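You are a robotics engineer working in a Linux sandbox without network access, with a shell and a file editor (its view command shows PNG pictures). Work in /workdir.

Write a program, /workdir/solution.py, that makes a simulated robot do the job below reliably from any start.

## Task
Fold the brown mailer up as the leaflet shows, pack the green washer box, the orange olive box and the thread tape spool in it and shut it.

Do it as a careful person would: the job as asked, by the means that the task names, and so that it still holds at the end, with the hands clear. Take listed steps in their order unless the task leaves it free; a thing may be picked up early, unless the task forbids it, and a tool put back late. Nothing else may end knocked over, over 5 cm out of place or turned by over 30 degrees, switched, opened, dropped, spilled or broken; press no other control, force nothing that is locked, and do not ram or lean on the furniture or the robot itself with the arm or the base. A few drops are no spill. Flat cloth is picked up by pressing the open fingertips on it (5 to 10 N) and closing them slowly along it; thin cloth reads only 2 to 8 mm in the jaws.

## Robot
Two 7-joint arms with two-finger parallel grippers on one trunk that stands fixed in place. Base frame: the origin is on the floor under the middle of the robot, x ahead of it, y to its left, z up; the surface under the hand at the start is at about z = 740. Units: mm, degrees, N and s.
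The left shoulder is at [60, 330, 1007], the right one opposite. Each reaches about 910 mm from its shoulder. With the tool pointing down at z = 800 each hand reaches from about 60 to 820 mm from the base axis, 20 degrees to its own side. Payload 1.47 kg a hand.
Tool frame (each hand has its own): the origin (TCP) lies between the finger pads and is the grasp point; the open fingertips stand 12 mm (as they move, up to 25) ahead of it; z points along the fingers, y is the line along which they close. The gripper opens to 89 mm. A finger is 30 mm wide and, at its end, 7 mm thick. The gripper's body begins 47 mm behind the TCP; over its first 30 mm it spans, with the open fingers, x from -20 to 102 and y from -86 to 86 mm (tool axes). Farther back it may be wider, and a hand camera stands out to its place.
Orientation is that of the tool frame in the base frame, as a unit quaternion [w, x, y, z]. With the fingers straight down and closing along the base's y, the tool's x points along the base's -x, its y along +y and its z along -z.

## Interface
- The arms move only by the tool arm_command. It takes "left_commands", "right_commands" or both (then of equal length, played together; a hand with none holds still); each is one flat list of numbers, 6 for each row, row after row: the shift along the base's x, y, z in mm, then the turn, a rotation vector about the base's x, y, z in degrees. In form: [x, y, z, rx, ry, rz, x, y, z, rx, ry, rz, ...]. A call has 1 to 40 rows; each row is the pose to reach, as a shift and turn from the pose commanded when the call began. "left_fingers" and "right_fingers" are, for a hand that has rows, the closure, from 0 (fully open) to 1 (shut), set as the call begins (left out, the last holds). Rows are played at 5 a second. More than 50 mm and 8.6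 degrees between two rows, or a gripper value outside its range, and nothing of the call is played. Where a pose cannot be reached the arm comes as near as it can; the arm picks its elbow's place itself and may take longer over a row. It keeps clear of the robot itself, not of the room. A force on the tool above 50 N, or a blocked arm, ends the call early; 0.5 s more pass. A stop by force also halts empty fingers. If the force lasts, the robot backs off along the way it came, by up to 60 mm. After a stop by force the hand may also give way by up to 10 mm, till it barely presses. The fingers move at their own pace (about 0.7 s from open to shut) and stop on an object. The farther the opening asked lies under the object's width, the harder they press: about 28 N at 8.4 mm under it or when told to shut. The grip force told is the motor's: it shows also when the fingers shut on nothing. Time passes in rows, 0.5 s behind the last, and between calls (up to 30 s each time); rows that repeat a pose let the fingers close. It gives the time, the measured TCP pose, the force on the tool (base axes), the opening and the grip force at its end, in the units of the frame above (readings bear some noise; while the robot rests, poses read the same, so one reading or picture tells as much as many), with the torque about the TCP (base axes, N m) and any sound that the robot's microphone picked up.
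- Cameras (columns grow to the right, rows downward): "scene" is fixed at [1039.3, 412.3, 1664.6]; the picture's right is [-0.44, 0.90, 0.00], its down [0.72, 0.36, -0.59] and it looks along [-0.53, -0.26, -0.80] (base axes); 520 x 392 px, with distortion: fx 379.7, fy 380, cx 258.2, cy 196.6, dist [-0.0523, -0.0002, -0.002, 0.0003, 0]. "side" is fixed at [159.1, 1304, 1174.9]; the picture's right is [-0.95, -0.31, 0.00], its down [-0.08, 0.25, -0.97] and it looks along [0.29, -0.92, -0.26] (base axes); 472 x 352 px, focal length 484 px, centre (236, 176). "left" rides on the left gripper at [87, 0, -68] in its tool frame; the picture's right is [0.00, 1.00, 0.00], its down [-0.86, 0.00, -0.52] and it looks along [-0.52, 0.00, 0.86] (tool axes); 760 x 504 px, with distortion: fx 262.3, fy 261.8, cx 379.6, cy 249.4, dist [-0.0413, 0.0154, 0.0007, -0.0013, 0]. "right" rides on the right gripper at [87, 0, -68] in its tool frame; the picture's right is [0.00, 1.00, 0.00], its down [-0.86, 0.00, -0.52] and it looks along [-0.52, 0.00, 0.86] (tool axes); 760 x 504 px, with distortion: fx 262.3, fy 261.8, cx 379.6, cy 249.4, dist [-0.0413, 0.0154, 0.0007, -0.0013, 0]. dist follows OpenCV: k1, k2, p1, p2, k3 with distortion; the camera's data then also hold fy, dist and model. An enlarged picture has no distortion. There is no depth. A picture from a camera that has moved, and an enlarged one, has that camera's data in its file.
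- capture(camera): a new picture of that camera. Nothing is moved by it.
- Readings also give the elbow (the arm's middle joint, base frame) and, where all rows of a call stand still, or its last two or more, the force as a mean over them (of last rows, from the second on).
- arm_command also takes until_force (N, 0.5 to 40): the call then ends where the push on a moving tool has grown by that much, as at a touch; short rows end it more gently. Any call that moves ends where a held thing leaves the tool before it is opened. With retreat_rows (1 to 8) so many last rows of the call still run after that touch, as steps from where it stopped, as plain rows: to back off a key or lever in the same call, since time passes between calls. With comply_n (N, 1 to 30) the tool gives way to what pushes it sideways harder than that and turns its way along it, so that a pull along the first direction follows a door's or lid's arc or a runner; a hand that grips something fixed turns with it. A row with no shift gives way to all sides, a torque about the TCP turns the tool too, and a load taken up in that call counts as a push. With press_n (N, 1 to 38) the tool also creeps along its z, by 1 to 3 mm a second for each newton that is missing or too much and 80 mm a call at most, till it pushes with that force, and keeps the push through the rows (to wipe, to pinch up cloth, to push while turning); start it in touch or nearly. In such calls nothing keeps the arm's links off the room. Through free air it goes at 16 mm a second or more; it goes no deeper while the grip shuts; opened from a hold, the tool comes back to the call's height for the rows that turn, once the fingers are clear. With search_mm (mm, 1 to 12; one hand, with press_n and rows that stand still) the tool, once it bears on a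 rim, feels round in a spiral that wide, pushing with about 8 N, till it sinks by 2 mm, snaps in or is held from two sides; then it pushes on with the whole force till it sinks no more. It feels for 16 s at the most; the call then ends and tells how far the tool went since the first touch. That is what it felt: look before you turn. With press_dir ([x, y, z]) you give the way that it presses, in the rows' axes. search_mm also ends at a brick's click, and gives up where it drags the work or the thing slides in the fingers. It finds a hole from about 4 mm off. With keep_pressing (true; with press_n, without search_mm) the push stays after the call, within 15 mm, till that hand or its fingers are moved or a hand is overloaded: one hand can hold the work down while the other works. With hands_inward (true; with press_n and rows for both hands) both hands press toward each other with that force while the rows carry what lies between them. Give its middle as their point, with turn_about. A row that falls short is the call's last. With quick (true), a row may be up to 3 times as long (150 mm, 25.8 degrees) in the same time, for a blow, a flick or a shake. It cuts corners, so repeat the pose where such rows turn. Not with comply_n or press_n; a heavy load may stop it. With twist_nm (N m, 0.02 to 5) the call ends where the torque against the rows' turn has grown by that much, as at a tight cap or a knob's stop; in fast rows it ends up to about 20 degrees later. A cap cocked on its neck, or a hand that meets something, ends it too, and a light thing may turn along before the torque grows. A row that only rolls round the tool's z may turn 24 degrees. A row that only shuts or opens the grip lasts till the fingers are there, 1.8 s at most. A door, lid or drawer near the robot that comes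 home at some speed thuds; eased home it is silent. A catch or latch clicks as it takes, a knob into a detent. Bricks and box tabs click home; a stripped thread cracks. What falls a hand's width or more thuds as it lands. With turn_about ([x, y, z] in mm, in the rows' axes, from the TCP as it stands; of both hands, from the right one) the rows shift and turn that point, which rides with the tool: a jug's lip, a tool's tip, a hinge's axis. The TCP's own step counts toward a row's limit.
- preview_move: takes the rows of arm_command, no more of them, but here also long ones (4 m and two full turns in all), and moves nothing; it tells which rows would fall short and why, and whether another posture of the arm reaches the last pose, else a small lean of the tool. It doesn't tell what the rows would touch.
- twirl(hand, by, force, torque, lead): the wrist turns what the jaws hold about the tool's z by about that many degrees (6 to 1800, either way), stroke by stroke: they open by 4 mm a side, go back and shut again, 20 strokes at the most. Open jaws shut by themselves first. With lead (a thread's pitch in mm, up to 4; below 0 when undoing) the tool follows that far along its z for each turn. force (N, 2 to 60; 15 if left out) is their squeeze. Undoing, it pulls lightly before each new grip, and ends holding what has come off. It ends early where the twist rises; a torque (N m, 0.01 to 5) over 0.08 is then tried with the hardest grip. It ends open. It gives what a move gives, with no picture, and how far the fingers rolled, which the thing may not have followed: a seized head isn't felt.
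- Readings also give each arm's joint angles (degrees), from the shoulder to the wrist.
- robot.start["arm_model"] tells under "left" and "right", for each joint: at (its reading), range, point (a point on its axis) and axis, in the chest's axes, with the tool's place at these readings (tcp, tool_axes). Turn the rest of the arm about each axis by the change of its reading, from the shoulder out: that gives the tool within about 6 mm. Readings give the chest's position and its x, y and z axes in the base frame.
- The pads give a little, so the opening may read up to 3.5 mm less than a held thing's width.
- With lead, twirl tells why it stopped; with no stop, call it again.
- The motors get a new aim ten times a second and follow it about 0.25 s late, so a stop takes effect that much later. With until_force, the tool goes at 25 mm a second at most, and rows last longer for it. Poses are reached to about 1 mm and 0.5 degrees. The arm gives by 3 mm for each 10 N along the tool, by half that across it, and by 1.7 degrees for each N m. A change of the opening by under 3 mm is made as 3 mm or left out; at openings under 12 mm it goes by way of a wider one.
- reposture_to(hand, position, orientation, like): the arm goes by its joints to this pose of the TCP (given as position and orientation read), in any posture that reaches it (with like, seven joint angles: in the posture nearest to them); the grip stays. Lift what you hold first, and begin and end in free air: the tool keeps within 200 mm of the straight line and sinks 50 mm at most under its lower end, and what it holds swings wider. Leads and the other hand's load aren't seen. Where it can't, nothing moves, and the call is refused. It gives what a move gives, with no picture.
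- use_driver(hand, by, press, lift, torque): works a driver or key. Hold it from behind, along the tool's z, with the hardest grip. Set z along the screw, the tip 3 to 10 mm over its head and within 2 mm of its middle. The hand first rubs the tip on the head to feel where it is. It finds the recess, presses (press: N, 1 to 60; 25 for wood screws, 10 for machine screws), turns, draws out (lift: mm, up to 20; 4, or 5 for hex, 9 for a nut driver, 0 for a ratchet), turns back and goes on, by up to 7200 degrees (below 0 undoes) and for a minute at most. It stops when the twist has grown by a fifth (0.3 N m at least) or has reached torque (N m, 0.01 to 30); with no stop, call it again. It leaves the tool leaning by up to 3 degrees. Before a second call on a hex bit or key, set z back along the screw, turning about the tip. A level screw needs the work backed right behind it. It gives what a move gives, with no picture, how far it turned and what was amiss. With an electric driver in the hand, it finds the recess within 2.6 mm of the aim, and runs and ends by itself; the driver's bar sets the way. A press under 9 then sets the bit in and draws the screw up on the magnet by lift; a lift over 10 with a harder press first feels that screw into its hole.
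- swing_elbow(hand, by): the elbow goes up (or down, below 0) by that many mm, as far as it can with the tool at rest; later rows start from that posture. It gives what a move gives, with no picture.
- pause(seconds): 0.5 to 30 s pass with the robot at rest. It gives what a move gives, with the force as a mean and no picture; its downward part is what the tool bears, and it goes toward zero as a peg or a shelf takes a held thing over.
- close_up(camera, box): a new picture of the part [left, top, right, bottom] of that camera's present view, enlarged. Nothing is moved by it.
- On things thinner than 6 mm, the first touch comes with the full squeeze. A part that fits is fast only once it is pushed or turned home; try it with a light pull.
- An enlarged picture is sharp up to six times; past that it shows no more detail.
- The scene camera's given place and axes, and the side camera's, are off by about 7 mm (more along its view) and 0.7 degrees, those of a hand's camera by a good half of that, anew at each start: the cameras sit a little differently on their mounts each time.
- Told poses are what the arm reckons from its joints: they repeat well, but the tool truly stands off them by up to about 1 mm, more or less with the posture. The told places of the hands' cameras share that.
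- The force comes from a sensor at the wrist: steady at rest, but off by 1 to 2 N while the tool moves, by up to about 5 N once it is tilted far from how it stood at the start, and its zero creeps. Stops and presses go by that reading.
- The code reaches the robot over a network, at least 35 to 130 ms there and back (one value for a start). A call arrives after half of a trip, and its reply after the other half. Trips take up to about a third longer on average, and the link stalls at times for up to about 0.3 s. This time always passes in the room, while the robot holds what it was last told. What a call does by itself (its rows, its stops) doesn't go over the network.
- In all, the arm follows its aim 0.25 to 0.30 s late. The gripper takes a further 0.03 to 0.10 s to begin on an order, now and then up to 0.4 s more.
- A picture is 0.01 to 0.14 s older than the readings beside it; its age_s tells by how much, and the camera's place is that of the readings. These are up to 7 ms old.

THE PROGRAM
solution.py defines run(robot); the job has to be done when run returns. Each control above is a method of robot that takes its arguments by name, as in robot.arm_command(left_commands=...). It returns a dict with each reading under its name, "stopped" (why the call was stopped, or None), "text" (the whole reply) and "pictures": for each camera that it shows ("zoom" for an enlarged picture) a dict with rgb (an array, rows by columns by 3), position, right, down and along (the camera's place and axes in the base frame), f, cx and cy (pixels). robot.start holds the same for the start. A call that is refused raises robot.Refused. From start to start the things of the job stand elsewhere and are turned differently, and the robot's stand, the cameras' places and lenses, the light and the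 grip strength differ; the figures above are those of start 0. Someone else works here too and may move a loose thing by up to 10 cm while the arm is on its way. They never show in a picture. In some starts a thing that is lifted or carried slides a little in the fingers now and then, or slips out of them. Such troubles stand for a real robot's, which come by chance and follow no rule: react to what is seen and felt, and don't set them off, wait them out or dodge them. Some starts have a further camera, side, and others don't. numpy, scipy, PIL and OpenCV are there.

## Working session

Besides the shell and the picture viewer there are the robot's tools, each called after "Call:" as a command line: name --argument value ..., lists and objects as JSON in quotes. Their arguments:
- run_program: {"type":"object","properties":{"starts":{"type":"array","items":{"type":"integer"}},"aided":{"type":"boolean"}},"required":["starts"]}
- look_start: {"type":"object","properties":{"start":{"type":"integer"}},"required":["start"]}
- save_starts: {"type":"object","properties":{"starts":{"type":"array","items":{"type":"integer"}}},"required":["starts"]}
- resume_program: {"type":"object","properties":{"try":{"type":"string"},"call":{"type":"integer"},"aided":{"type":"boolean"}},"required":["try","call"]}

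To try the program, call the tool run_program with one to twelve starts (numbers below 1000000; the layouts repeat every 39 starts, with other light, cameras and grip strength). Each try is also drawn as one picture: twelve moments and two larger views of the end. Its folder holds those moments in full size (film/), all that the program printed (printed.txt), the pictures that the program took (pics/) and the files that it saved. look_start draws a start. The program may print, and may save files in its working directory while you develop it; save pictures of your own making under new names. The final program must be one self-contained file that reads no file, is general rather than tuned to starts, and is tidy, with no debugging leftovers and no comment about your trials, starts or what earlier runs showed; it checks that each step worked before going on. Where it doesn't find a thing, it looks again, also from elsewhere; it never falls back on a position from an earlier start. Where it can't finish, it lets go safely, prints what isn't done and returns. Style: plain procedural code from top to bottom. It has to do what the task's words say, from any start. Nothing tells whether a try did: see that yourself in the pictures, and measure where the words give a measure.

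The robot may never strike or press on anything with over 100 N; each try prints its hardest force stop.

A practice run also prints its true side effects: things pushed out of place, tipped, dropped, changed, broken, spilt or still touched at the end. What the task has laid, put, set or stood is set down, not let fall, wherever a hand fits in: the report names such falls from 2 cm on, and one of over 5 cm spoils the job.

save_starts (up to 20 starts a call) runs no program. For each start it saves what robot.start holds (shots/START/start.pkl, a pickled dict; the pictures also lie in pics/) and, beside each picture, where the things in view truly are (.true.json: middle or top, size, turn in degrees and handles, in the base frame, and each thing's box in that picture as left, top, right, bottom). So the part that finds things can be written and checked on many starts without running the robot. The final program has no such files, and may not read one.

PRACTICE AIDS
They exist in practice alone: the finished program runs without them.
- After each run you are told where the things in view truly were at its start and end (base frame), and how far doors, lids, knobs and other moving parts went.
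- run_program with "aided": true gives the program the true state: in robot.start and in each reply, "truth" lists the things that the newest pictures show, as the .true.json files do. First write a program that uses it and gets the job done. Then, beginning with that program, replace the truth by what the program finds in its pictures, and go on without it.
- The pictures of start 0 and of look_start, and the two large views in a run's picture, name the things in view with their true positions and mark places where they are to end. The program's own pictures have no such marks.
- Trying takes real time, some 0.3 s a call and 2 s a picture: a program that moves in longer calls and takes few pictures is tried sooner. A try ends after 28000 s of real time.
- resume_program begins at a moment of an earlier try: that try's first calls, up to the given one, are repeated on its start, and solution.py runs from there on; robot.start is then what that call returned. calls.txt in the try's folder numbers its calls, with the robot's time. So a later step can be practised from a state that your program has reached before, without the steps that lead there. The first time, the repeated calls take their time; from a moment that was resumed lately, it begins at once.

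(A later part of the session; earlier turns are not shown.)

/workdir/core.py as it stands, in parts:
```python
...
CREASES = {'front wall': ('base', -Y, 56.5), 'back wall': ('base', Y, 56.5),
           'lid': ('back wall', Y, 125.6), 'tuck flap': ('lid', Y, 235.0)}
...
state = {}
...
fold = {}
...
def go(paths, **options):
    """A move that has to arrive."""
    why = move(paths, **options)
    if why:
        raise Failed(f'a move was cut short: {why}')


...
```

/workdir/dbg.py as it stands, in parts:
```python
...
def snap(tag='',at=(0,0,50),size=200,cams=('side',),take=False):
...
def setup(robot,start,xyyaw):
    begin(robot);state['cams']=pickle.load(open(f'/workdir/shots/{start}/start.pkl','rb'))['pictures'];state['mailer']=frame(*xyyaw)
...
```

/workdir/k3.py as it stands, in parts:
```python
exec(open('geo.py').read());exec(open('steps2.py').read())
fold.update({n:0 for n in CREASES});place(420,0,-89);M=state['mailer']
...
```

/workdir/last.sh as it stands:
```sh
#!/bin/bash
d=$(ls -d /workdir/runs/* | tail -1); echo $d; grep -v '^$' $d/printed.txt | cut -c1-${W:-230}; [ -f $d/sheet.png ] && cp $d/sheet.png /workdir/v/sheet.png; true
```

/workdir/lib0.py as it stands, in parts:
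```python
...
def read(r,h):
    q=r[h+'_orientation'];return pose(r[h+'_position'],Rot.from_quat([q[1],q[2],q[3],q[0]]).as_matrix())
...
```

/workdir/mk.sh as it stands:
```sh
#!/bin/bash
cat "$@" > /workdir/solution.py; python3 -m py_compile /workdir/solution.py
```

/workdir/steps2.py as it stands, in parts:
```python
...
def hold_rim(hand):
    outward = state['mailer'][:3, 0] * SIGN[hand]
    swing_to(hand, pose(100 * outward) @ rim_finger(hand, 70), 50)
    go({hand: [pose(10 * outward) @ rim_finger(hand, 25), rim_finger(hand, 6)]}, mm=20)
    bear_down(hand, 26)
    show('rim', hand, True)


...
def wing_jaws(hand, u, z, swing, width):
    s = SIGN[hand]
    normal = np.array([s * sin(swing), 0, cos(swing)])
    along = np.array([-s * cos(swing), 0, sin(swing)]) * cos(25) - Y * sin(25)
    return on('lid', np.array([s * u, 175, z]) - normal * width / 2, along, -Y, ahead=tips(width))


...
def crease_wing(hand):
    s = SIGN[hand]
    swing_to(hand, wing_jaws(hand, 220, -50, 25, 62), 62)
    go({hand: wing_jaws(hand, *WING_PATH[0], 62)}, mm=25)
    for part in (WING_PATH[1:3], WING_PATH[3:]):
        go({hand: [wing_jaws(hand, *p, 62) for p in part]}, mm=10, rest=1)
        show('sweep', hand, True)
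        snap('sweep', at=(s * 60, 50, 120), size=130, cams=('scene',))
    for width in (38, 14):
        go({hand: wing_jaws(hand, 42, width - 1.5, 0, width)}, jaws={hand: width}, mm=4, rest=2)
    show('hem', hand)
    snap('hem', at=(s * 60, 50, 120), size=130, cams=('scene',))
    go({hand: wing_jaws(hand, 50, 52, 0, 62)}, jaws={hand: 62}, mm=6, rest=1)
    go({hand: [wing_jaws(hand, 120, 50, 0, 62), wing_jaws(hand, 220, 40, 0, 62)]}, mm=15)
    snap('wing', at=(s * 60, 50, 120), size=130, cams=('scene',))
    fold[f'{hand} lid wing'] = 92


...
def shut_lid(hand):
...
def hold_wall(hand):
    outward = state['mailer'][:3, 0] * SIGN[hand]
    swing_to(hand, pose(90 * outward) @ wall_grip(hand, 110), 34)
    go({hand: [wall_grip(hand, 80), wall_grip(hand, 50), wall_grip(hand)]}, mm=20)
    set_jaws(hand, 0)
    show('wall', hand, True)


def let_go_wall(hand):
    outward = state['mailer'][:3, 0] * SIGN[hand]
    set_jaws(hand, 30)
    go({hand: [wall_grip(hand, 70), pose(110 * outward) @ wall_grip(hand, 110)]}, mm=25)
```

Call:
resume_program --try "026_start16" --call 171 --aided true

```text
start 16: the program ran to its end; ended at 509 s after 90 calls; force stops 0; side effects: spares mailer left side is still touched; spares mailer left roll is still touched; picture: runs/029_start16/film.png
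truly, at the start (base frame, mm): brown mailer middle [484.0, 11.0, 741.0], turned -81.0 degrees; green washer box middle [501.0, 378.0, 748.0], turned 117.0 degrees; brown mailer inside top [488.0, 11.0, 743.0], turned -81.0 degrees; orange olive box middle [654.0, 259.0, 748.0], turned 175.0 degrees; thread tape spool middle [534.0, -312.0, 748.0], turned 70.0 degrees; brown mailer right front ear middle [414.0, -118.0, 741.0], turned to -0.0 degrees (shut 90.0, open 0.0); brown mailer front wall middle [394.0, -4.0, 741.0], turned to 0.0 degrees (shut 90.0, open 0.0); brown mailer right outer wall middle [505.0, -116.0, 741.0], turned to -0.0 degrees (shut 90.0, open 0.0); brown mailer left inner wall middle [451.0, 211.0, 741.0], turned to 0.0 degrees (shut 90.0, open 0.0); brown mailer left wall top middle [457.0, 174.0, 741.0], turned to 0.0 degrees (shut 90.0, open 0.0); brown mailer right wall top middle [511.0, -153.0, 741.0], turned to 0.0 degrees (shut 90.0, open 0.0); brown mailer left outer wall middle [463.0, 137.0, 741.0], turned to -0.0 degrees (shut 90.0, open 0.0); brown mailer left front ear middle [376.0, 109.0, 741.0], turned to -0.0 degrees (shut 90.0, open 0.0); brown mailer right inner wall middle [517.0, -190.0, 741.0], turned to 0.0 degrees (shut 90.0, open 0.0); brown mailer left back ear middle [553.0, 139.0, 741.0], turned to 0.0 degrees (shut 90.0, open 0.0); brown mailer right back ear middle [591.0, -88.0, 741.0], turned to 0.0 degrees (shut 90.0, open 0.0)
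truly, at the end (base frame, mm): brown mailer middle [420.0, -2.0, 741.0], turned -90.0 degrees; green washer box middle [501.0, 378.0, 748.0], turned 117.0 degrees; brown mailer inside top [424.0, -2.0, 743.0], turned -90.0 degrees; orange olive box middle [654.0, 259.0, 748.0], turned 175.0 degrees; thread tape spool middle [534.0, -312.0, 748.0], turned 70.0 degrees; brown mailer left wall top middle [421.0, 88.0, 810.0], turned to 94.4 degrees (shut 90.0, open 0.0); brown mailer left outer wall middle [421.0, 92.0, 776.0], turned to 90.0 degrees (shut 90.0, open 0.0); brown mailer left inner wall middle [421.0, 85.0, 776.0], turned to 85.9 degrees (shut 90.0, open 0.0); brown mailer left lid wing middle [449.0, 86.0, 864.0], turned to 77.0 degrees (shut 90.0, open 0.0); brown mailer left front ear middle [389.0, 89.0, 775.0], turned to 89.6 degrees (shut 90.0, open 0.0); brown mailer front wall middle [363.0, -1.0, 776.0], turned to 89.7 degrees (shut 90.0, open 0.0); brown mailer right wall top middle [419.0, -92.0, 810.0], turned to 93.2 degrees (shut 90.0, open 0.0); brown mailer right front ear middle [388.0, -92.0, 775.0], turned to 89.5 degrees (shut 90.0, open 0.0); brown mailer right inner wall middle [419.0, -88.0, 776.0], turned to 86.2 degrees (shut 90.0, open 0.0); brown mailer right lid wing middle [448.0, -90.0, 864.0], turned to 77.1 degrees (shut 90.0, open 0.0); brown mailer right outer wall middle [419.0, -95.0, 776.0], turned to 89.6 degrees (shut 90.0, open 0.0)
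truly, parts that move: brown mailer right front ear turns from 90 (shut) to 0 (open) degrees: -0 at the start, -0 to 90 on the way, 89.5 at the end; brown mailer front wall turns from 90 (shut) to 0 (open) degrees: 0 at the start, 0 to 89.7 on the way, 89.7 at the end; brown mailer right outer wall turns from 90 (shut) to 0 (open) degrees: -0 at the start, -0 to 90.4 on the way, 89.6 at the end; brown mailer left inner wall turns from 90 (shut) to 0 (open) degrees: 0 at the start, 0 to 98.1 on the way, 85.9 at the end; brown mailer left wall top turns from 90 (shut) to 0 (open) degrees: 0 at the start, 0 to 94.4 on the way, 94.4 at the end; brown mailer right wall top turns from 90 (shut) to 0 (open) degrees: 0 at the start, 0 to 93.8 on the way, 93.2 at the end; brown mailer left outer wall turns from 90 (shut) to 0 (open) degrees: -0 at the start, -0 to 90.4 on the way, 90 at the end; brown mailer left front ear turns from 90 (shut) to 0 (open) degrees: -0 at the start, -0 to 90 on the way, 89.6 at the end
```

```bash
cd /workdir; W=230 ./last.sh | tail -70 | sed 's/ [LR]\(baea\|frea\|ouwa\)=90//g; s/ q \[[^]]*\]//g'
```

```text
/workdir/runs/029_start16
seated t=339.1 | l tip [-87.8  -9.2  69.3] err [0. 0. 0.] 0.0d F [-2.3 -3.7 18.5] op 31.6 | r tip [ 88.9 -10.1  69.7] err [0. 0. 0.] 0.0d F [ 2.9 -4.7 19. ] op 31.2
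seated   ANG Linwa=89 Lwato=92 Rinwa=90 Rwato=90 ([422.0, 0.0, 741.0], -89.0, 0)
   !! ['stopped in row 3 (left hand): the held thing left the tool; the commanded pose is now the measured one']
seated   ANG Linwa=88 Lwato=91 Rinwa=89 Rwato=90 ([422.0, 1.0, 741.0], -89.0, 0)
wall t=354.9 | r tip [ 89.4 -15.1  28.3] err [-0.6 -0.2  0.2] 0.3d F [-0.1 -0.4  0.7] op 9.6
tuck t=362.6 | l tip [-36.4  85.7 201.5] err [-0.1 -0.3 -0.3] 0.2d F [ 0.2  0.4 -0.6] op 2.9
tuck112 t=368.3 | l tip [-36.1  54.9 173.2] err [0.2 0.5 1.6] 0.5d F [ 0.7 -0.4  4. ] op 2.9
tuck112   ANG frwa=89 Lwato=91 li=-9 Rinwa=90 Rwato=90 tufl=110 ([423.0, 1.0, 742.0], -89.0, 0)
sweep t=382.8 | l tip [-107.8   61.7  118.2] err [-0.4 -0.1 -0.6] 0.3d F [-1.7  1.9 -1.6] op 61.9
sweep   ANG frwa=90 Lliwi=36 Lwato=91 Rinwa=90 Rwato=90 ([421.0, 1.0, 744.0], -88.0, 1)
sweep t=385.7 | l tip [-43.6  62.7 118.2] err [ 0.4 -0.3 -0.2] 0.3d F [-1.2 -0.3 -0.4] op 61.9
sweep   ANG frwa=90 Lliwi=142 Lwato=91 li=-10 Rinwa=90 Rwato=90 tufl=59 ([423.0, 0.0, 742.0], -89.0, 0)
hem t=390.0 | l tip [-42.2  62.6 118. ] err [-0.2  0.  -0.5] 0.1d F [ 0.1 -0.1 -0.4] op 12.8
hem   ANG frwa=90 Lliwi=168 Lwato=91 li=-11 Rinwa=90 Rwato=90 tufl=59 ([422.0, 0.0, 742.0], -89.0, 0)
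wing   ANG bawa=89 frwa=90 Lliwi=77 Lwato=91 li=-12 Rinwa=90 Rwato=90 ([422.0, 0.0, 742.0], -89.0, 0)
wall t=406.4 | l tip [-90.  -14.8  28. ] err [-0.   0.3  0. ] 0.3d F [ 0.4 -0.1  0.1] op 9.6
sweep t=420.6 | r tip [107.9  61.6 119. ] err [ 0.4 -0.2  0.3] 0.3d F [ 2.   2.6 -0.8] op 62.4
sweep   ANG frwa=90 Linwa=89 Lliwi=77 Lwato=91 Rliwi=35 Rwato=90 ([421.0, -1.0, 745.0], -89.0, 1)
sweep t=423.8 | r tip [ 43.8  62.8 119.5] err [-0.3 -0.3  1. ] 0.2d F [1.5 0.2 0.5] op 62.8
sweep   ANG frwa=90 Linwa=89 Lliwi=77 Lwato=91 li=-10 Rliwi=142 Rwato=90 tufl=59 ([422.0, 0.0, 742.0], -89.0, 0)
hem t=428.6 | r tip [ 41.8  62.4 118.8] err [-0.3 -0.3  0.3] 0.3d F [0.4 0.6 0.3] op 10.8
hem   ANG frwa=90 Linwa=89 Lliwi=77 Lwato=91 li=-10 Rliwi=171 Rwato=90 tufl=59 ([422.0, 0.0, 742.0], -89.0, 0)
wing   ANG bawa=89 frwa=90 Linwa=89 Lliwi=77 Lwato=91 li=-10 Rliwi=77 Rwato=90 ([422.0, 0.0, 742.0], -89.0, 0)
rim t=457.0 | l tip [-103.    -7.    65.4] err [ 1.9  5.3 14.3] 1.7d F [-0.3 -1.9 23.8] op 52.8
ready   ANG bawa=89 frwa=90 Linwa=89 Lliwi=77 Lwato=90 li=-10 Rliwi=77 Rwato=90 ([422.0, 0.0, 742.0], -89.0, 0)
over   ANG bawa=89 frwa=90 Linwa=89 Lliwi=77 Lwato=90 li=-10 Rliwi=77 tufl=59 ([422.0, 0.0, 741.0], -89.0, 0)
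shut(24, 64) t=476.9 | l tip [-103.    -6.7   65.3] err [ 1.9  5.5 14.3] 1.6d F [-0.8 -1.6 23.8] op 52.0 | r tip [ 27.9   3.2 173.4] err [-0.   0.4  0.2] 0.1d F [1.1 0.9 1.6] op 38.4 q [ 33   2   6 
shut(24, 64)   ANG bawa=91 frwa=90 Linwa=89 Lliwi=77 Lwato=90 li=17 Rliwi=77 tufl=74 ([422.0, 0.0, 741.0], -89.0, 0)
shut(38, 88) t=481.3 | l tip [-102.8   -7.3   64.9] err [ 2.1  5.  13.9] 1.5d F [-0.6 -1.9 23.2] op 52.0 | r tip [ 27.1 -19.  150. ] err [-0.8  0.  -0. ] 0.3d F [-0.8 -0.8  3.2] op 37.2 q [ 30 -11  
shut(38, 88)   ANG frwa=90 Linwa=86 Lliwi=77 Lwato=94 li=19 Rliwi=77 Rwato=94 tufl=104 ([420.0, -2.0, 741.0], -90.0, 0)
shut(48, 112) t=485.5 | l tip [-102.9   -7.2   64.9] err [ 2.   5.  13.9] 1.6d F [-0.6 -1.8 23.1] op 52.0 | r tip [ 28.  -23.7 130.6] err [-0.1 -0.1  1.2] 0.6d F [ 0.1 -1.1  4.7] op 37.9 q [ 31  -6 
shut(48, 112)   ANG frwa=90 Linwa=86 Lliwi=77 Lwato=94 li=19 Rliwi=77 Rwato=93 tufl=112 ([420.0, -2.0, 741.0], -90.0, 0)
shut(56, 114) t=488.7 | l tip [-102.9   -7.1   64.8] err [ 2.   5.1 13.8] 1.6d F [-0.6 -1.7 22.9] op 52.0 | r tip [ 28.4 -28.3 115.1] err [ 0.4 -0.6  0.1] 0.3d F [ 0.2 -1.1  3.2] op 37.6 q [ 31  -4 
shut(56, 114)   ANG frwa=90 Linwa=86 Lliwi=77 Lwato=94 li=16 Rliwi=77 Rwato=93 tufl=122 ([420.0, -2.0, 741.0], -90.0, 0)
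shut(67, 108) t=492.3 | l tip [-102.9   -7.1   64.8] err [ 2.   5.1 13.8] 1.6d F [-0.6 -1.8 23. ] op 52.0 | r tip [ 28.  -34.5  95.5] err [-0.1  0.5 -0.2] 0.2d F [-0.1 -0.3  1. ] op 37.2 q [ 32   0 
shut(67, 108)   ANG frwa=90 Linwa=86 Lliwi=77 Lwato=94 Rinwa=86 Rliwi=77 Rwato=93 ([420.0, -2.0, 741.0], -90.0, 0)
lid76 t=496.6 | l tip [-102.9   -7.    64.8] err [ 2.   5.2 13.8] 1.6d F [-0.7 -1.7 22.9] op 52.0 | r tip [ 27.9 -52.5  83.7] err [-0.2 -0.3 -0.5] 0.3d F [ 0.1 -0.3  0.7] op 37.2
lid76   ANG frwa=90 Linwa=86 Lliwi=77 Lwato=94 Rinwa=86 Rliwi=77 Rwato=93 ([420.0, -2.0, 741.0], -90.0, 0)
lid87 t=500.8 | l tip [-102.9   -7.    64.8] err [ 2.   5.2 13.8] 1.6d F [-0.7 -1.6 22.9] op 52.0 | r tip [ 28.  -55.6  65.6] err [-0.1  0.7 -0.3] 0.3d F [-0.  -0.2  0.7] op 37.2
lid87   ANG frwa=90 Linwa=86 Lliwi=77 Lwato=94 Rinwa=86 Rwato=93 ([420.0, -2.0, 741.0], -90.0, 0)
lid91 t=504.5 | l tip [-102.9   -7.    64.8] err [ 2.   5.2 13.8] 1.6d F [-0.7 -1.6 22.9] op 52.0 | r tip [ 28.1 -56.6  59.2] err [-0.   0.2  0.1] 0.3d F [-0.1 -0.2  0.8] op 37.2
lid91   ANG frwa=90 Linwa=86 Lliwi=77 Lwato=94 Rinwa=86 Rwato=93 ([420.0, -2.0, 741.0], -90.0, 0)
off   ANG frwa=90 Linwa=86 Lliwi=77 Lwato=94 Rinwa=86 Rliwi=77 Rwato=93 ([420.0, -2.0, 741.0], -90.0, 0)
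```

View /workdir/v/sheet.png

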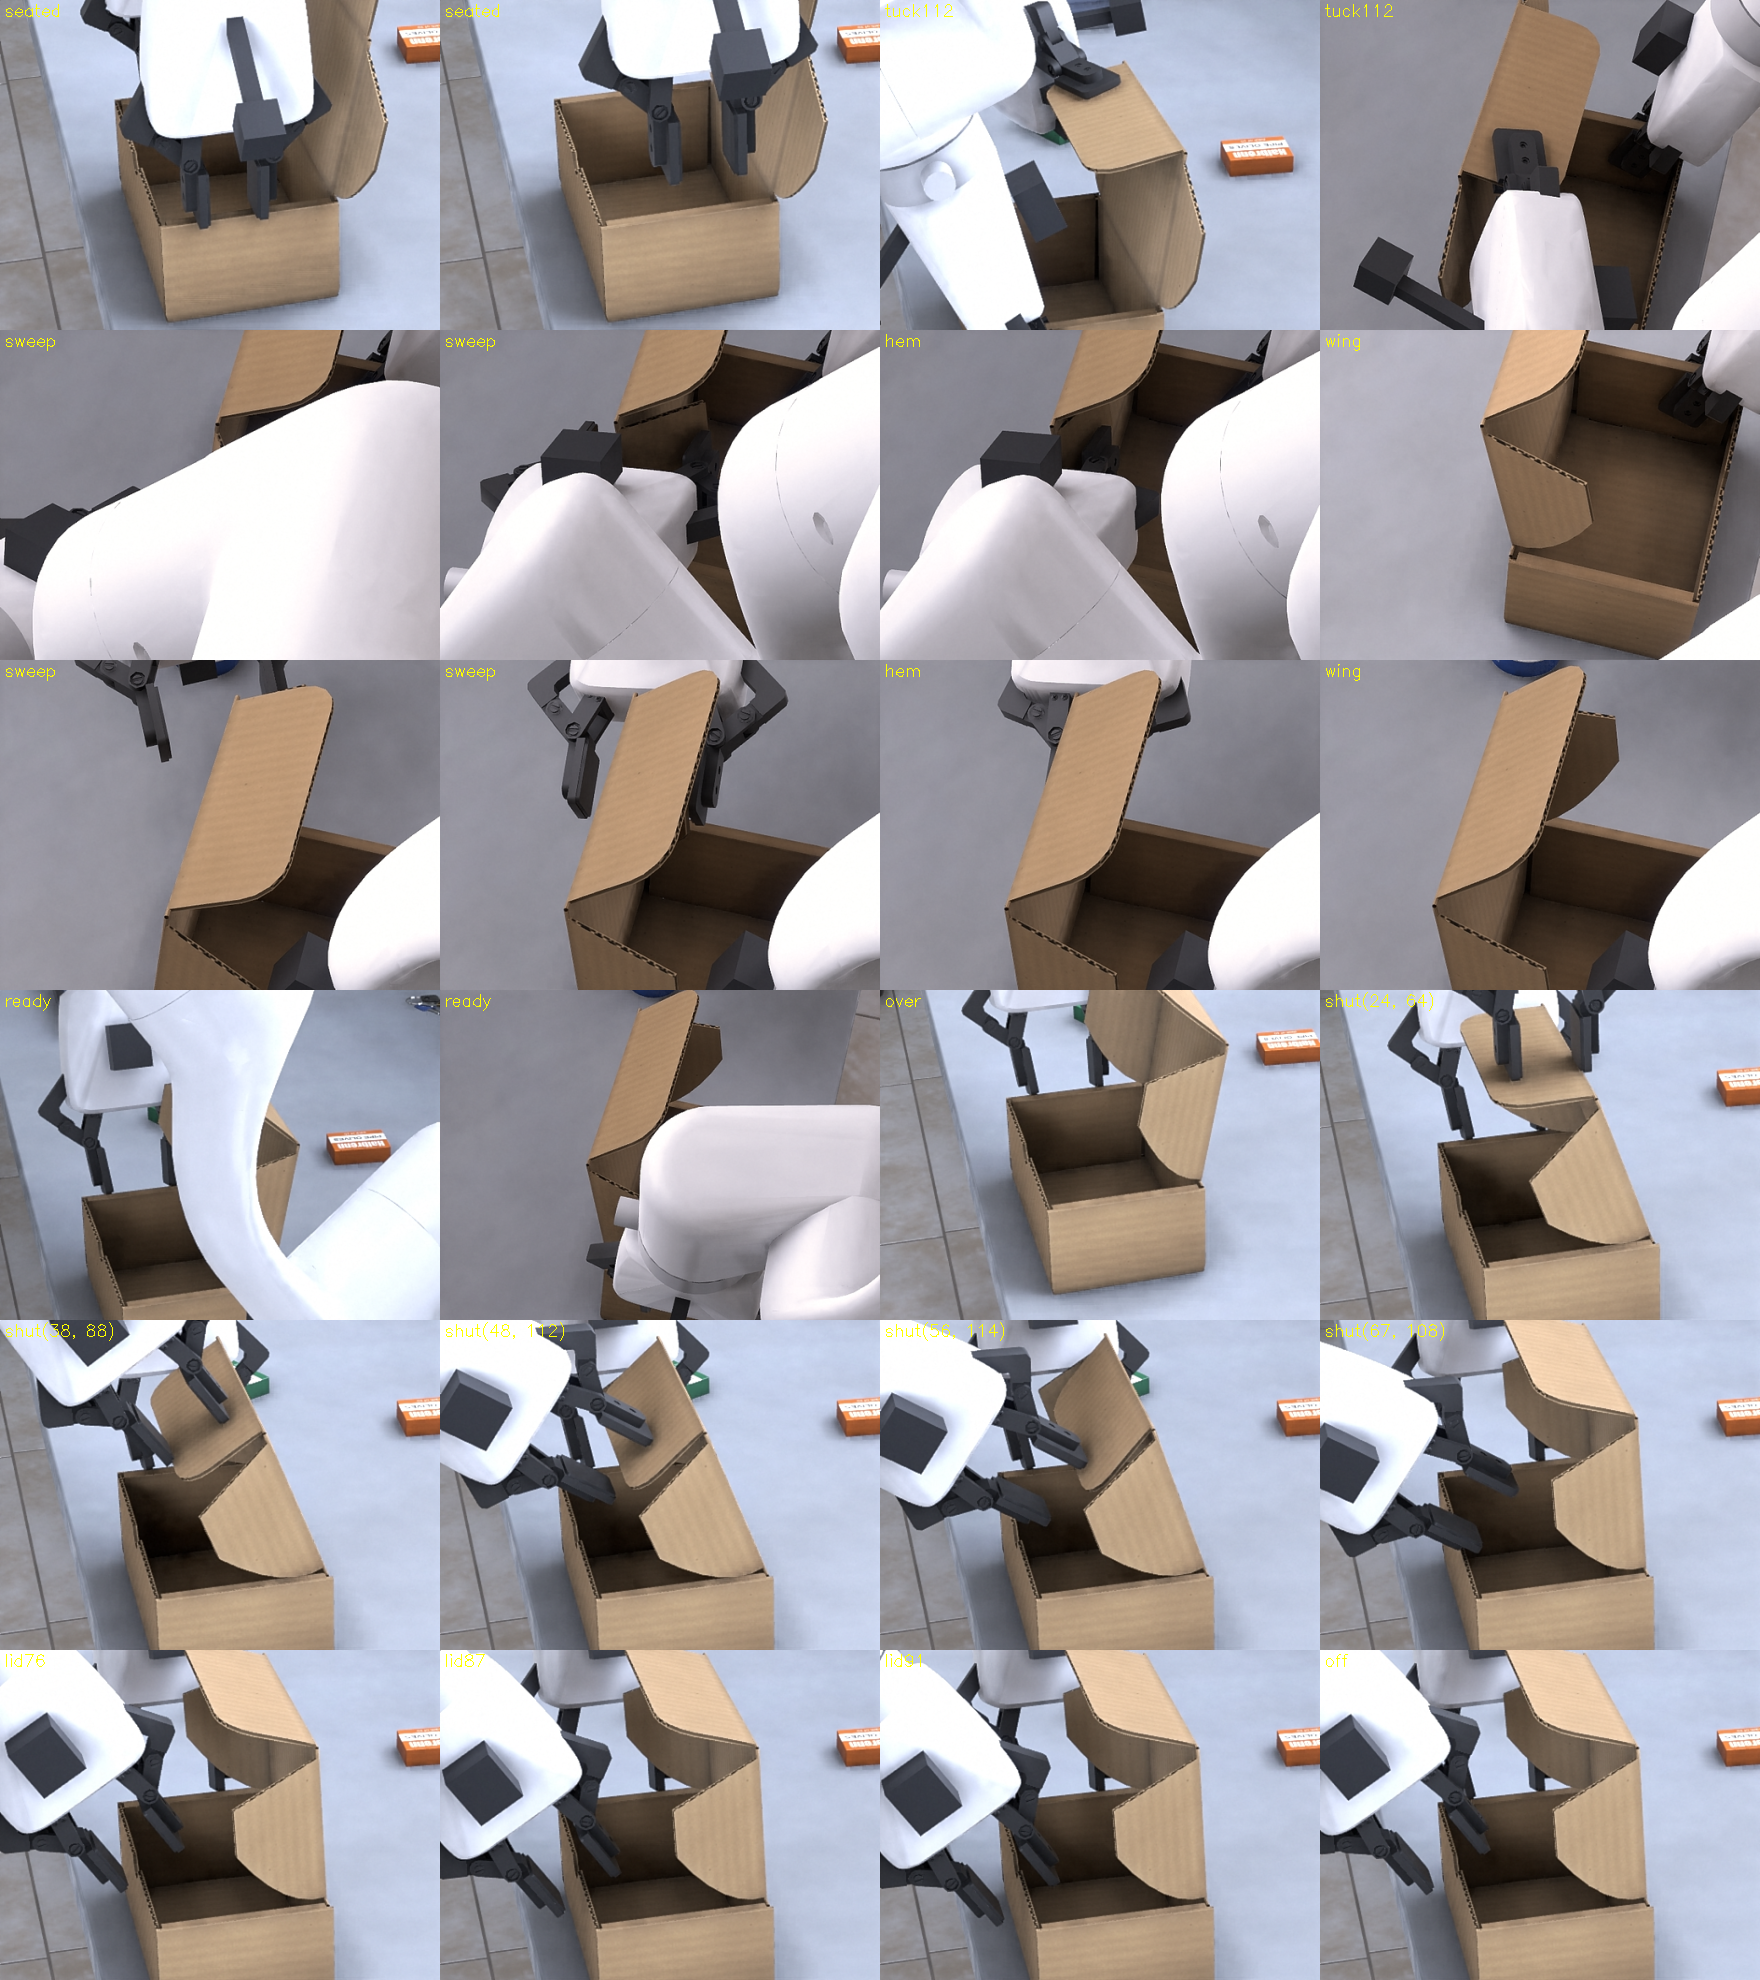

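```bash
cd /workdir; grep -n -E ' (39[0-2]|38[5-9])\.' runs/029_start16/calls.txt
python3 - <<'EOF'
s=open('steps2.py').read()
a=s.index("    go({hand: wing_jaws(hand, 50, 52, 0, 62)}");b=s.index("    snap('wing'")
s=s[:a]+'''    leave_wing(hand)
'''+s[b:]
s+='''

def leave_wing(hand):
    go({hand: wing_jaws(hand, 58, 30, 0, 36)}, jaws={hand: 36}, mm=6, rest=1)
    go({hand: [wing_jaws(hand, 75, 34, 0, 36), wing_jaws(hand, 100, 32, 0, 36), wing_jaws(hand, 220, 20, 0, 36)]}, mm=15)
'''
open('steps2.py','w').write(s)
EOF
cat > e7.py <<'EOF'
def exp(robot):
    setup(robot,16,(421.5,0,-89))
    fold.update({n:90 for n in CREASES if 'lid' not in n and 'tuck' not in n});fold.update({'back wall':89,'lid':-11,'tuck flap':60})
    leave_wing('left')
    snap('wing', at=(-60, 50, 120), size=130, cams=('scene',))
    hold_wall('left')
    let_go_wall('right')
    crease_wing('right')
    let_go_wall('left')
    hold_rim('left')
    if min(state['T'][f'brown mailer right lid wing']['now'],90)<85: return
    shut_lid('right')
EOF
./mk.sh core.py steps.py steps2.py dbg.py e7.py
cat > last.sh <<'EOF'
#!/bin/bash
d=$(ls -d /workdir/runs/* | tail -1); echo $d; grep -v '^$' $d/printed.txt | sed 's/ [LR]\(baea\|frea\|ouwa\|inwa\|wato\)=\(89\|90\|91\)//g' | ( [ -n "$Q" ] && cat || sed 's/ q \[[^]]*\]//g' ) | sed 's/  */ /g' | cut -c1-${W:-230}; [ -f $d/sheet.png ] && cp $d/sheet.png /workdir/v/sheet.png; true
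EOF
```

```text
201:201 385.7 s arm_command
202:202 385.8 s close_up
203:203 388.2 s arm_command
204:204 390.0 s arm_command
205:205 390.1 s close_up
206:206 392.3 s arm_command
```

Call:
resume_program --try "029_start16" --call 205 --aided true

```text
start 16: the program ran to its end; ended at 495 s after 55 calls; force stops 0; side effects: spares mailer left side is still touched; spares mailer left roll is still touched; picture: runs/030_start16/film.png
truly, at the start (base frame, mm): brown mailer middle [484.0, 11.0, 741.0], turned -81.0 degrees; green washer box middle [501.0, 378.0, 748.0], turned 117.0 degrees; brown mailer inside top [488.0, 11.0, 743.0], turned -81.0 degrees; orange olive box middle [654.0, 259.0, 748.0], turned 175.0 degrees; thread tape spool middle [534.0, -312.0, 748.0], turned 70.0 degrees; brown mailer right front ear middle [414.0, -118.0, 741.0], turned to -0.0 degrees (shut 90.0, open 0.0); brown mailer front wall middle [394.0, -4.0, 741.0], turned to 0.0 degrees (shut 90.0, open 0.0); brown mailer right outer wall middle [505.0, -116.0, 741.0], turned to -0.0 degrees (shut 90.0, open 0.0); brown mailer left inner wall middle [451.0, 211.0, 741.0], turned to 0.0 degrees (shut 90.0, open 0.0); brown mailer left wall top middle [457.0, 174.0, 741.0], turned to 0.0 degrees (shut 90.0, open 0.0); brown mailer right wall top middle [511.0, -153.0, 741.0], turned to 0.0 degrees (shut 90.0, open 0.0); brown mailer left outer wall middle [463.0, 137.0, 741.0], turned to -0.0 degrees (shut 90.0, open 0.0); brown mailer left front ear middle [376.0, 109.0, 741.0], turned to -0.0 degrees (shut 90.0, open 0.0); brown mailer right inner wall middle [517.0, -190.0, 741.0], turned to 0.0 degrees (shut 90.0, open 0.0); brown mailer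 left back ear middle [553.0, 139.0, 741.0], turned to 0.0 degrees (shut 90.0, open 0.0); brown mailer right back ear middle [591.0, -88.0, 741.0], turned to 0.0 degrees (shut 90.0, open 0.0)
truly, at the end (base frame, mm): brown mailer middle [422.0, 0.0, 742.0], turned -89.0 degrees; green washer box middle [501.0, 378.0, 748.0], turned 117.0 degrees; brown mailer inside top [426.0, 0.0, 743.0], turned -89.0 degrees; orange olive box middle [654.0, 259.0, 748.0], turned 175.0 degrees; thread tape spool middle [534.0, -312.0, 748.0], turned 70.0 degrees; brown mailer left wall top middle [421.0, 90.0, 810.0], turned to 90.1 degrees (shut 90.0, open 0.0); brown mailer left lid wing middle [440.0, 83.0, 857.0], turned to 89.5 degrees (shut 90.0, open 0.0); brown mailer left outer wall middle [421.0, 93.0, 776.0], turned to 89.7 degrees (shut 90.0, open 0.0); brown mailer left inner wall middle [421.0, 86.0, 777.0], turned to 89.3 degrees (shut 90.0, open 0.0); brown mailer left front ear middle [389.0, 89.0, 775.0], turned to 89.5 degrees (shut 90.0, open 0.0); brown mailer front wall middle [366.0, -1.0, 776.0], turned to 89.7 degrees (shut 90.0, open 0.0); brown mailer right wall top middle [424.0, -90.0, 811.0], turned to 89.6 degrees (shut 90.0, open 0.0); brown mailer right front ear middle [393.0, -91.0, 775.0], turned to 89.5 degrees (shut 90.0, open 0.0); brown mailer tuck flap middle [421.0, 0.0, 919.0], turned to 71.5 degrees (shut 90.0, open 0.0); brown mailer right lid wing middle [443.0, -81.0, 858.0], turned to 91.6 degrees (shut 90.0, open 0.0); brown mailer right inner wall middle [424.0, -87.0, 777.0], turned to 89.8 degrees (shut 90.0, open 0.0)
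truly, parts that move: brown mailer right front ear turns from 90 (shut) to 0 (open) degrees: -0 at the start, -0 to 90 on the way, 89.5 at the end; brown mailer front wall turns from 90 (shut) to 0 (open) degrees: 0 at the start, 0 to 89.7 on the way, 89.7 at the end; brown mailer right outer wall turns from 90 (shut) to 0 (open) degrees: -0 at the start, -0 to 90.4 on the way, 89.6 at the end; brown mailer left inner wall turns from 90 (shut) to 0 (open) degrees: 0 at the start, 0 to 98.1 on the way, 89.3 at the end; brown mailer left wall top turns from 90 (shut) to 0 (open) degrees: 0 at the start, 0 to 91.5 on the way, 90.1 at the end; brown mailer right wall top turns from 90 (shut) to 0 (open) degrees: 0 at the start, 0 to 90.5 on the way, 89.6 at the end; brown mailer left outer wall turns from 90 (shut) to 0 (open) degrees: -0 at the start, -0 to 90.4 on the way, 89.7 at the end; brown mailer left front ear turns from 90 (shut) to 0 (open) degrees: -0 at the start, -0 to 90 on the way, 89.5 at the end
```

```bash
cd /workdir; ./last.sh | tail -70 | sed 's/| l tip [^|]*|/|/'
```

```text
/workdir/runs/030_start16
wing ANG bawa=90 frwa=90 Lliwi=90 li=-12 ([422.0, 0.0, 742.0], -89.0, 0)
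wall t=405.3 | l tip [-90.2 -14.9 27.5] err [-0.2 0.1 -0.5] 0.2d F [ 0.7 -0.1 -0.1] op 9.6
sweep t=419.1 | r tip [108.1 61.3 118.7] err [ 0.6 -0.5 -0. ] 0.2d F [ 1.9 2.4 -0.6] op 62.4
sweep ANG frwa=90 Lliwi=90 Rliwi=35 ([421.0, 0.0, 745.0], -89.0, 1)
sweep t=422.4 | r tip [ 44.3 62.8 119. ] err [ 0.2 -0.3 0.4] 0.2d F [1.3 0.6 0.4] op 62.8
sweep ANG frwa=90 Lliwi=90 li=-10 Rliwi=143 tufl=59 ([422.0, 0.0, 742.0], -89.0, 0)
hem t=426.5 | r tip [ 41.9 62.5 118.3] err [-0.2 -0.1 -0.2] 0.3d F [0.5 0.5 0.3] op 11.5
hem ANG frwa=90 Lliwi=90 li=-11 Rliwi=170 tufl=59 ([422.0, 0.0, 742.0], -89.0, 0)
wing ANG bawa=90 frwa=90 Lliwi=90 li=-12 Rliwi=92 ([422.0, 0.0, 742.0], -89.0, 0)
rim t=453.8 | l tip [-102. -8.1 66.5] err [ 2.1 5.5 14. ] 1.3d F [ 0. -2.2 23.9] op 52.4
over ANG bawa=90 frwa=90 Lliwi=90 li=-12 Rliwi=92 tufl=59 ([422.0, 0.0, 742.0], -89.0, 0)
shut(24, 64) t=469.0 | r tip [ 28. 2.7 173.6] err [ 0.1 -0.1 0.4] 0.1d F [0.1 0.9 1.8] op 38.4
shut(24, 64) ANG bawa=91 frwa=90 Lliwi=90 li=18 Rliwi=92 tufl=71 ([422.0, 0.0, 741.0], -89.0, 0)
shut(38, 88) t=472.4 | r tip [ 27.7 -19.7 150.6] err [-0.3 -0.6 0.4] 0.1d F [ 0.9 -0.3 3.8] op 38.9
shut(38, 88) ANG frwa=90 Lliwi=90 li=31 Rliwi=92 tufl=93 ([422.0, 0.0, 741.0], -89.0, 0)
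shut(48, 112) t=476.2 | r tip [ 27.8 -24.6 129.7] err [-0.2 -0.9 0.5] 0.3d F [-0.1 -2.2 4. ] op 37.6
shut(48, 112) ANG frwa=90 Lliwi=90 li=33 Rliwi=92 tufl=113 ([422.0, 0.0, 741.0], -89.0, 0)
shut(56, 114) t=478.5 | r tip [ 27.2 -28.9 116. ] err [-0.8 -1.2 1. ] 0.3d F [-0.4 -2.1 3.9] op 37.9
shut(56, 114) ANG frwa=90 Lliwi=90 li=32 Rliwi=92 tufl=119 ([422.0, 0.0, 741.0], -89.0, 0)
shut(67, 108) t=481.3 | r tip [ 28. -36.3 96.2] err [ 0. -1.3 0.5] 0.3d F [-0.4 -1.3 3. ] op 37.9
shut(67, 108) ANG frwa=90 Lliwi=90 li=28 Rliwi=92 tufl=123 ([422.0, 0.0, 741.0], -89.0, 0)
lid76 t=484.7 | r tip [ 27.9 -52.5 83.4] err [-0.1 -0.3 -0.8] 0.2d F [ 0. -0.2 0.8] op 37.6
lid76 ANG frwa=90 Lliwi=90 Rliwi=92 tufl=72 ([422.0, 0.0, 742.0], -89.0, 0)
lid87 t=488.0 | r tip [ 28.2 -56.3 66.1] err [ 0.1 -0. 0.2] 0.2d F [0. 0.1 0.7] op 37.6
lid87 ANG frwa=90 Lliwi=90 Rliwi=92 ([422.0, 0.0, 742.0], -89.0, 0)
lid91 t=490.9 | r tip [ 28.3 -57.1 58.6] err [ 0.2 -0.3 -0.5] 0.2d F [ 0.1 -0.2 0.8] op 37.6
lid91 ANG frwa=90 Lliwi=90 ([422.0, 0.0, 742.0], -89.0, 0)
off ANG frwa=90 Lliwi=90 Rliwi=92 tufl=72 ([422.0, 0.0, 742.0], -89.0, 0)
```

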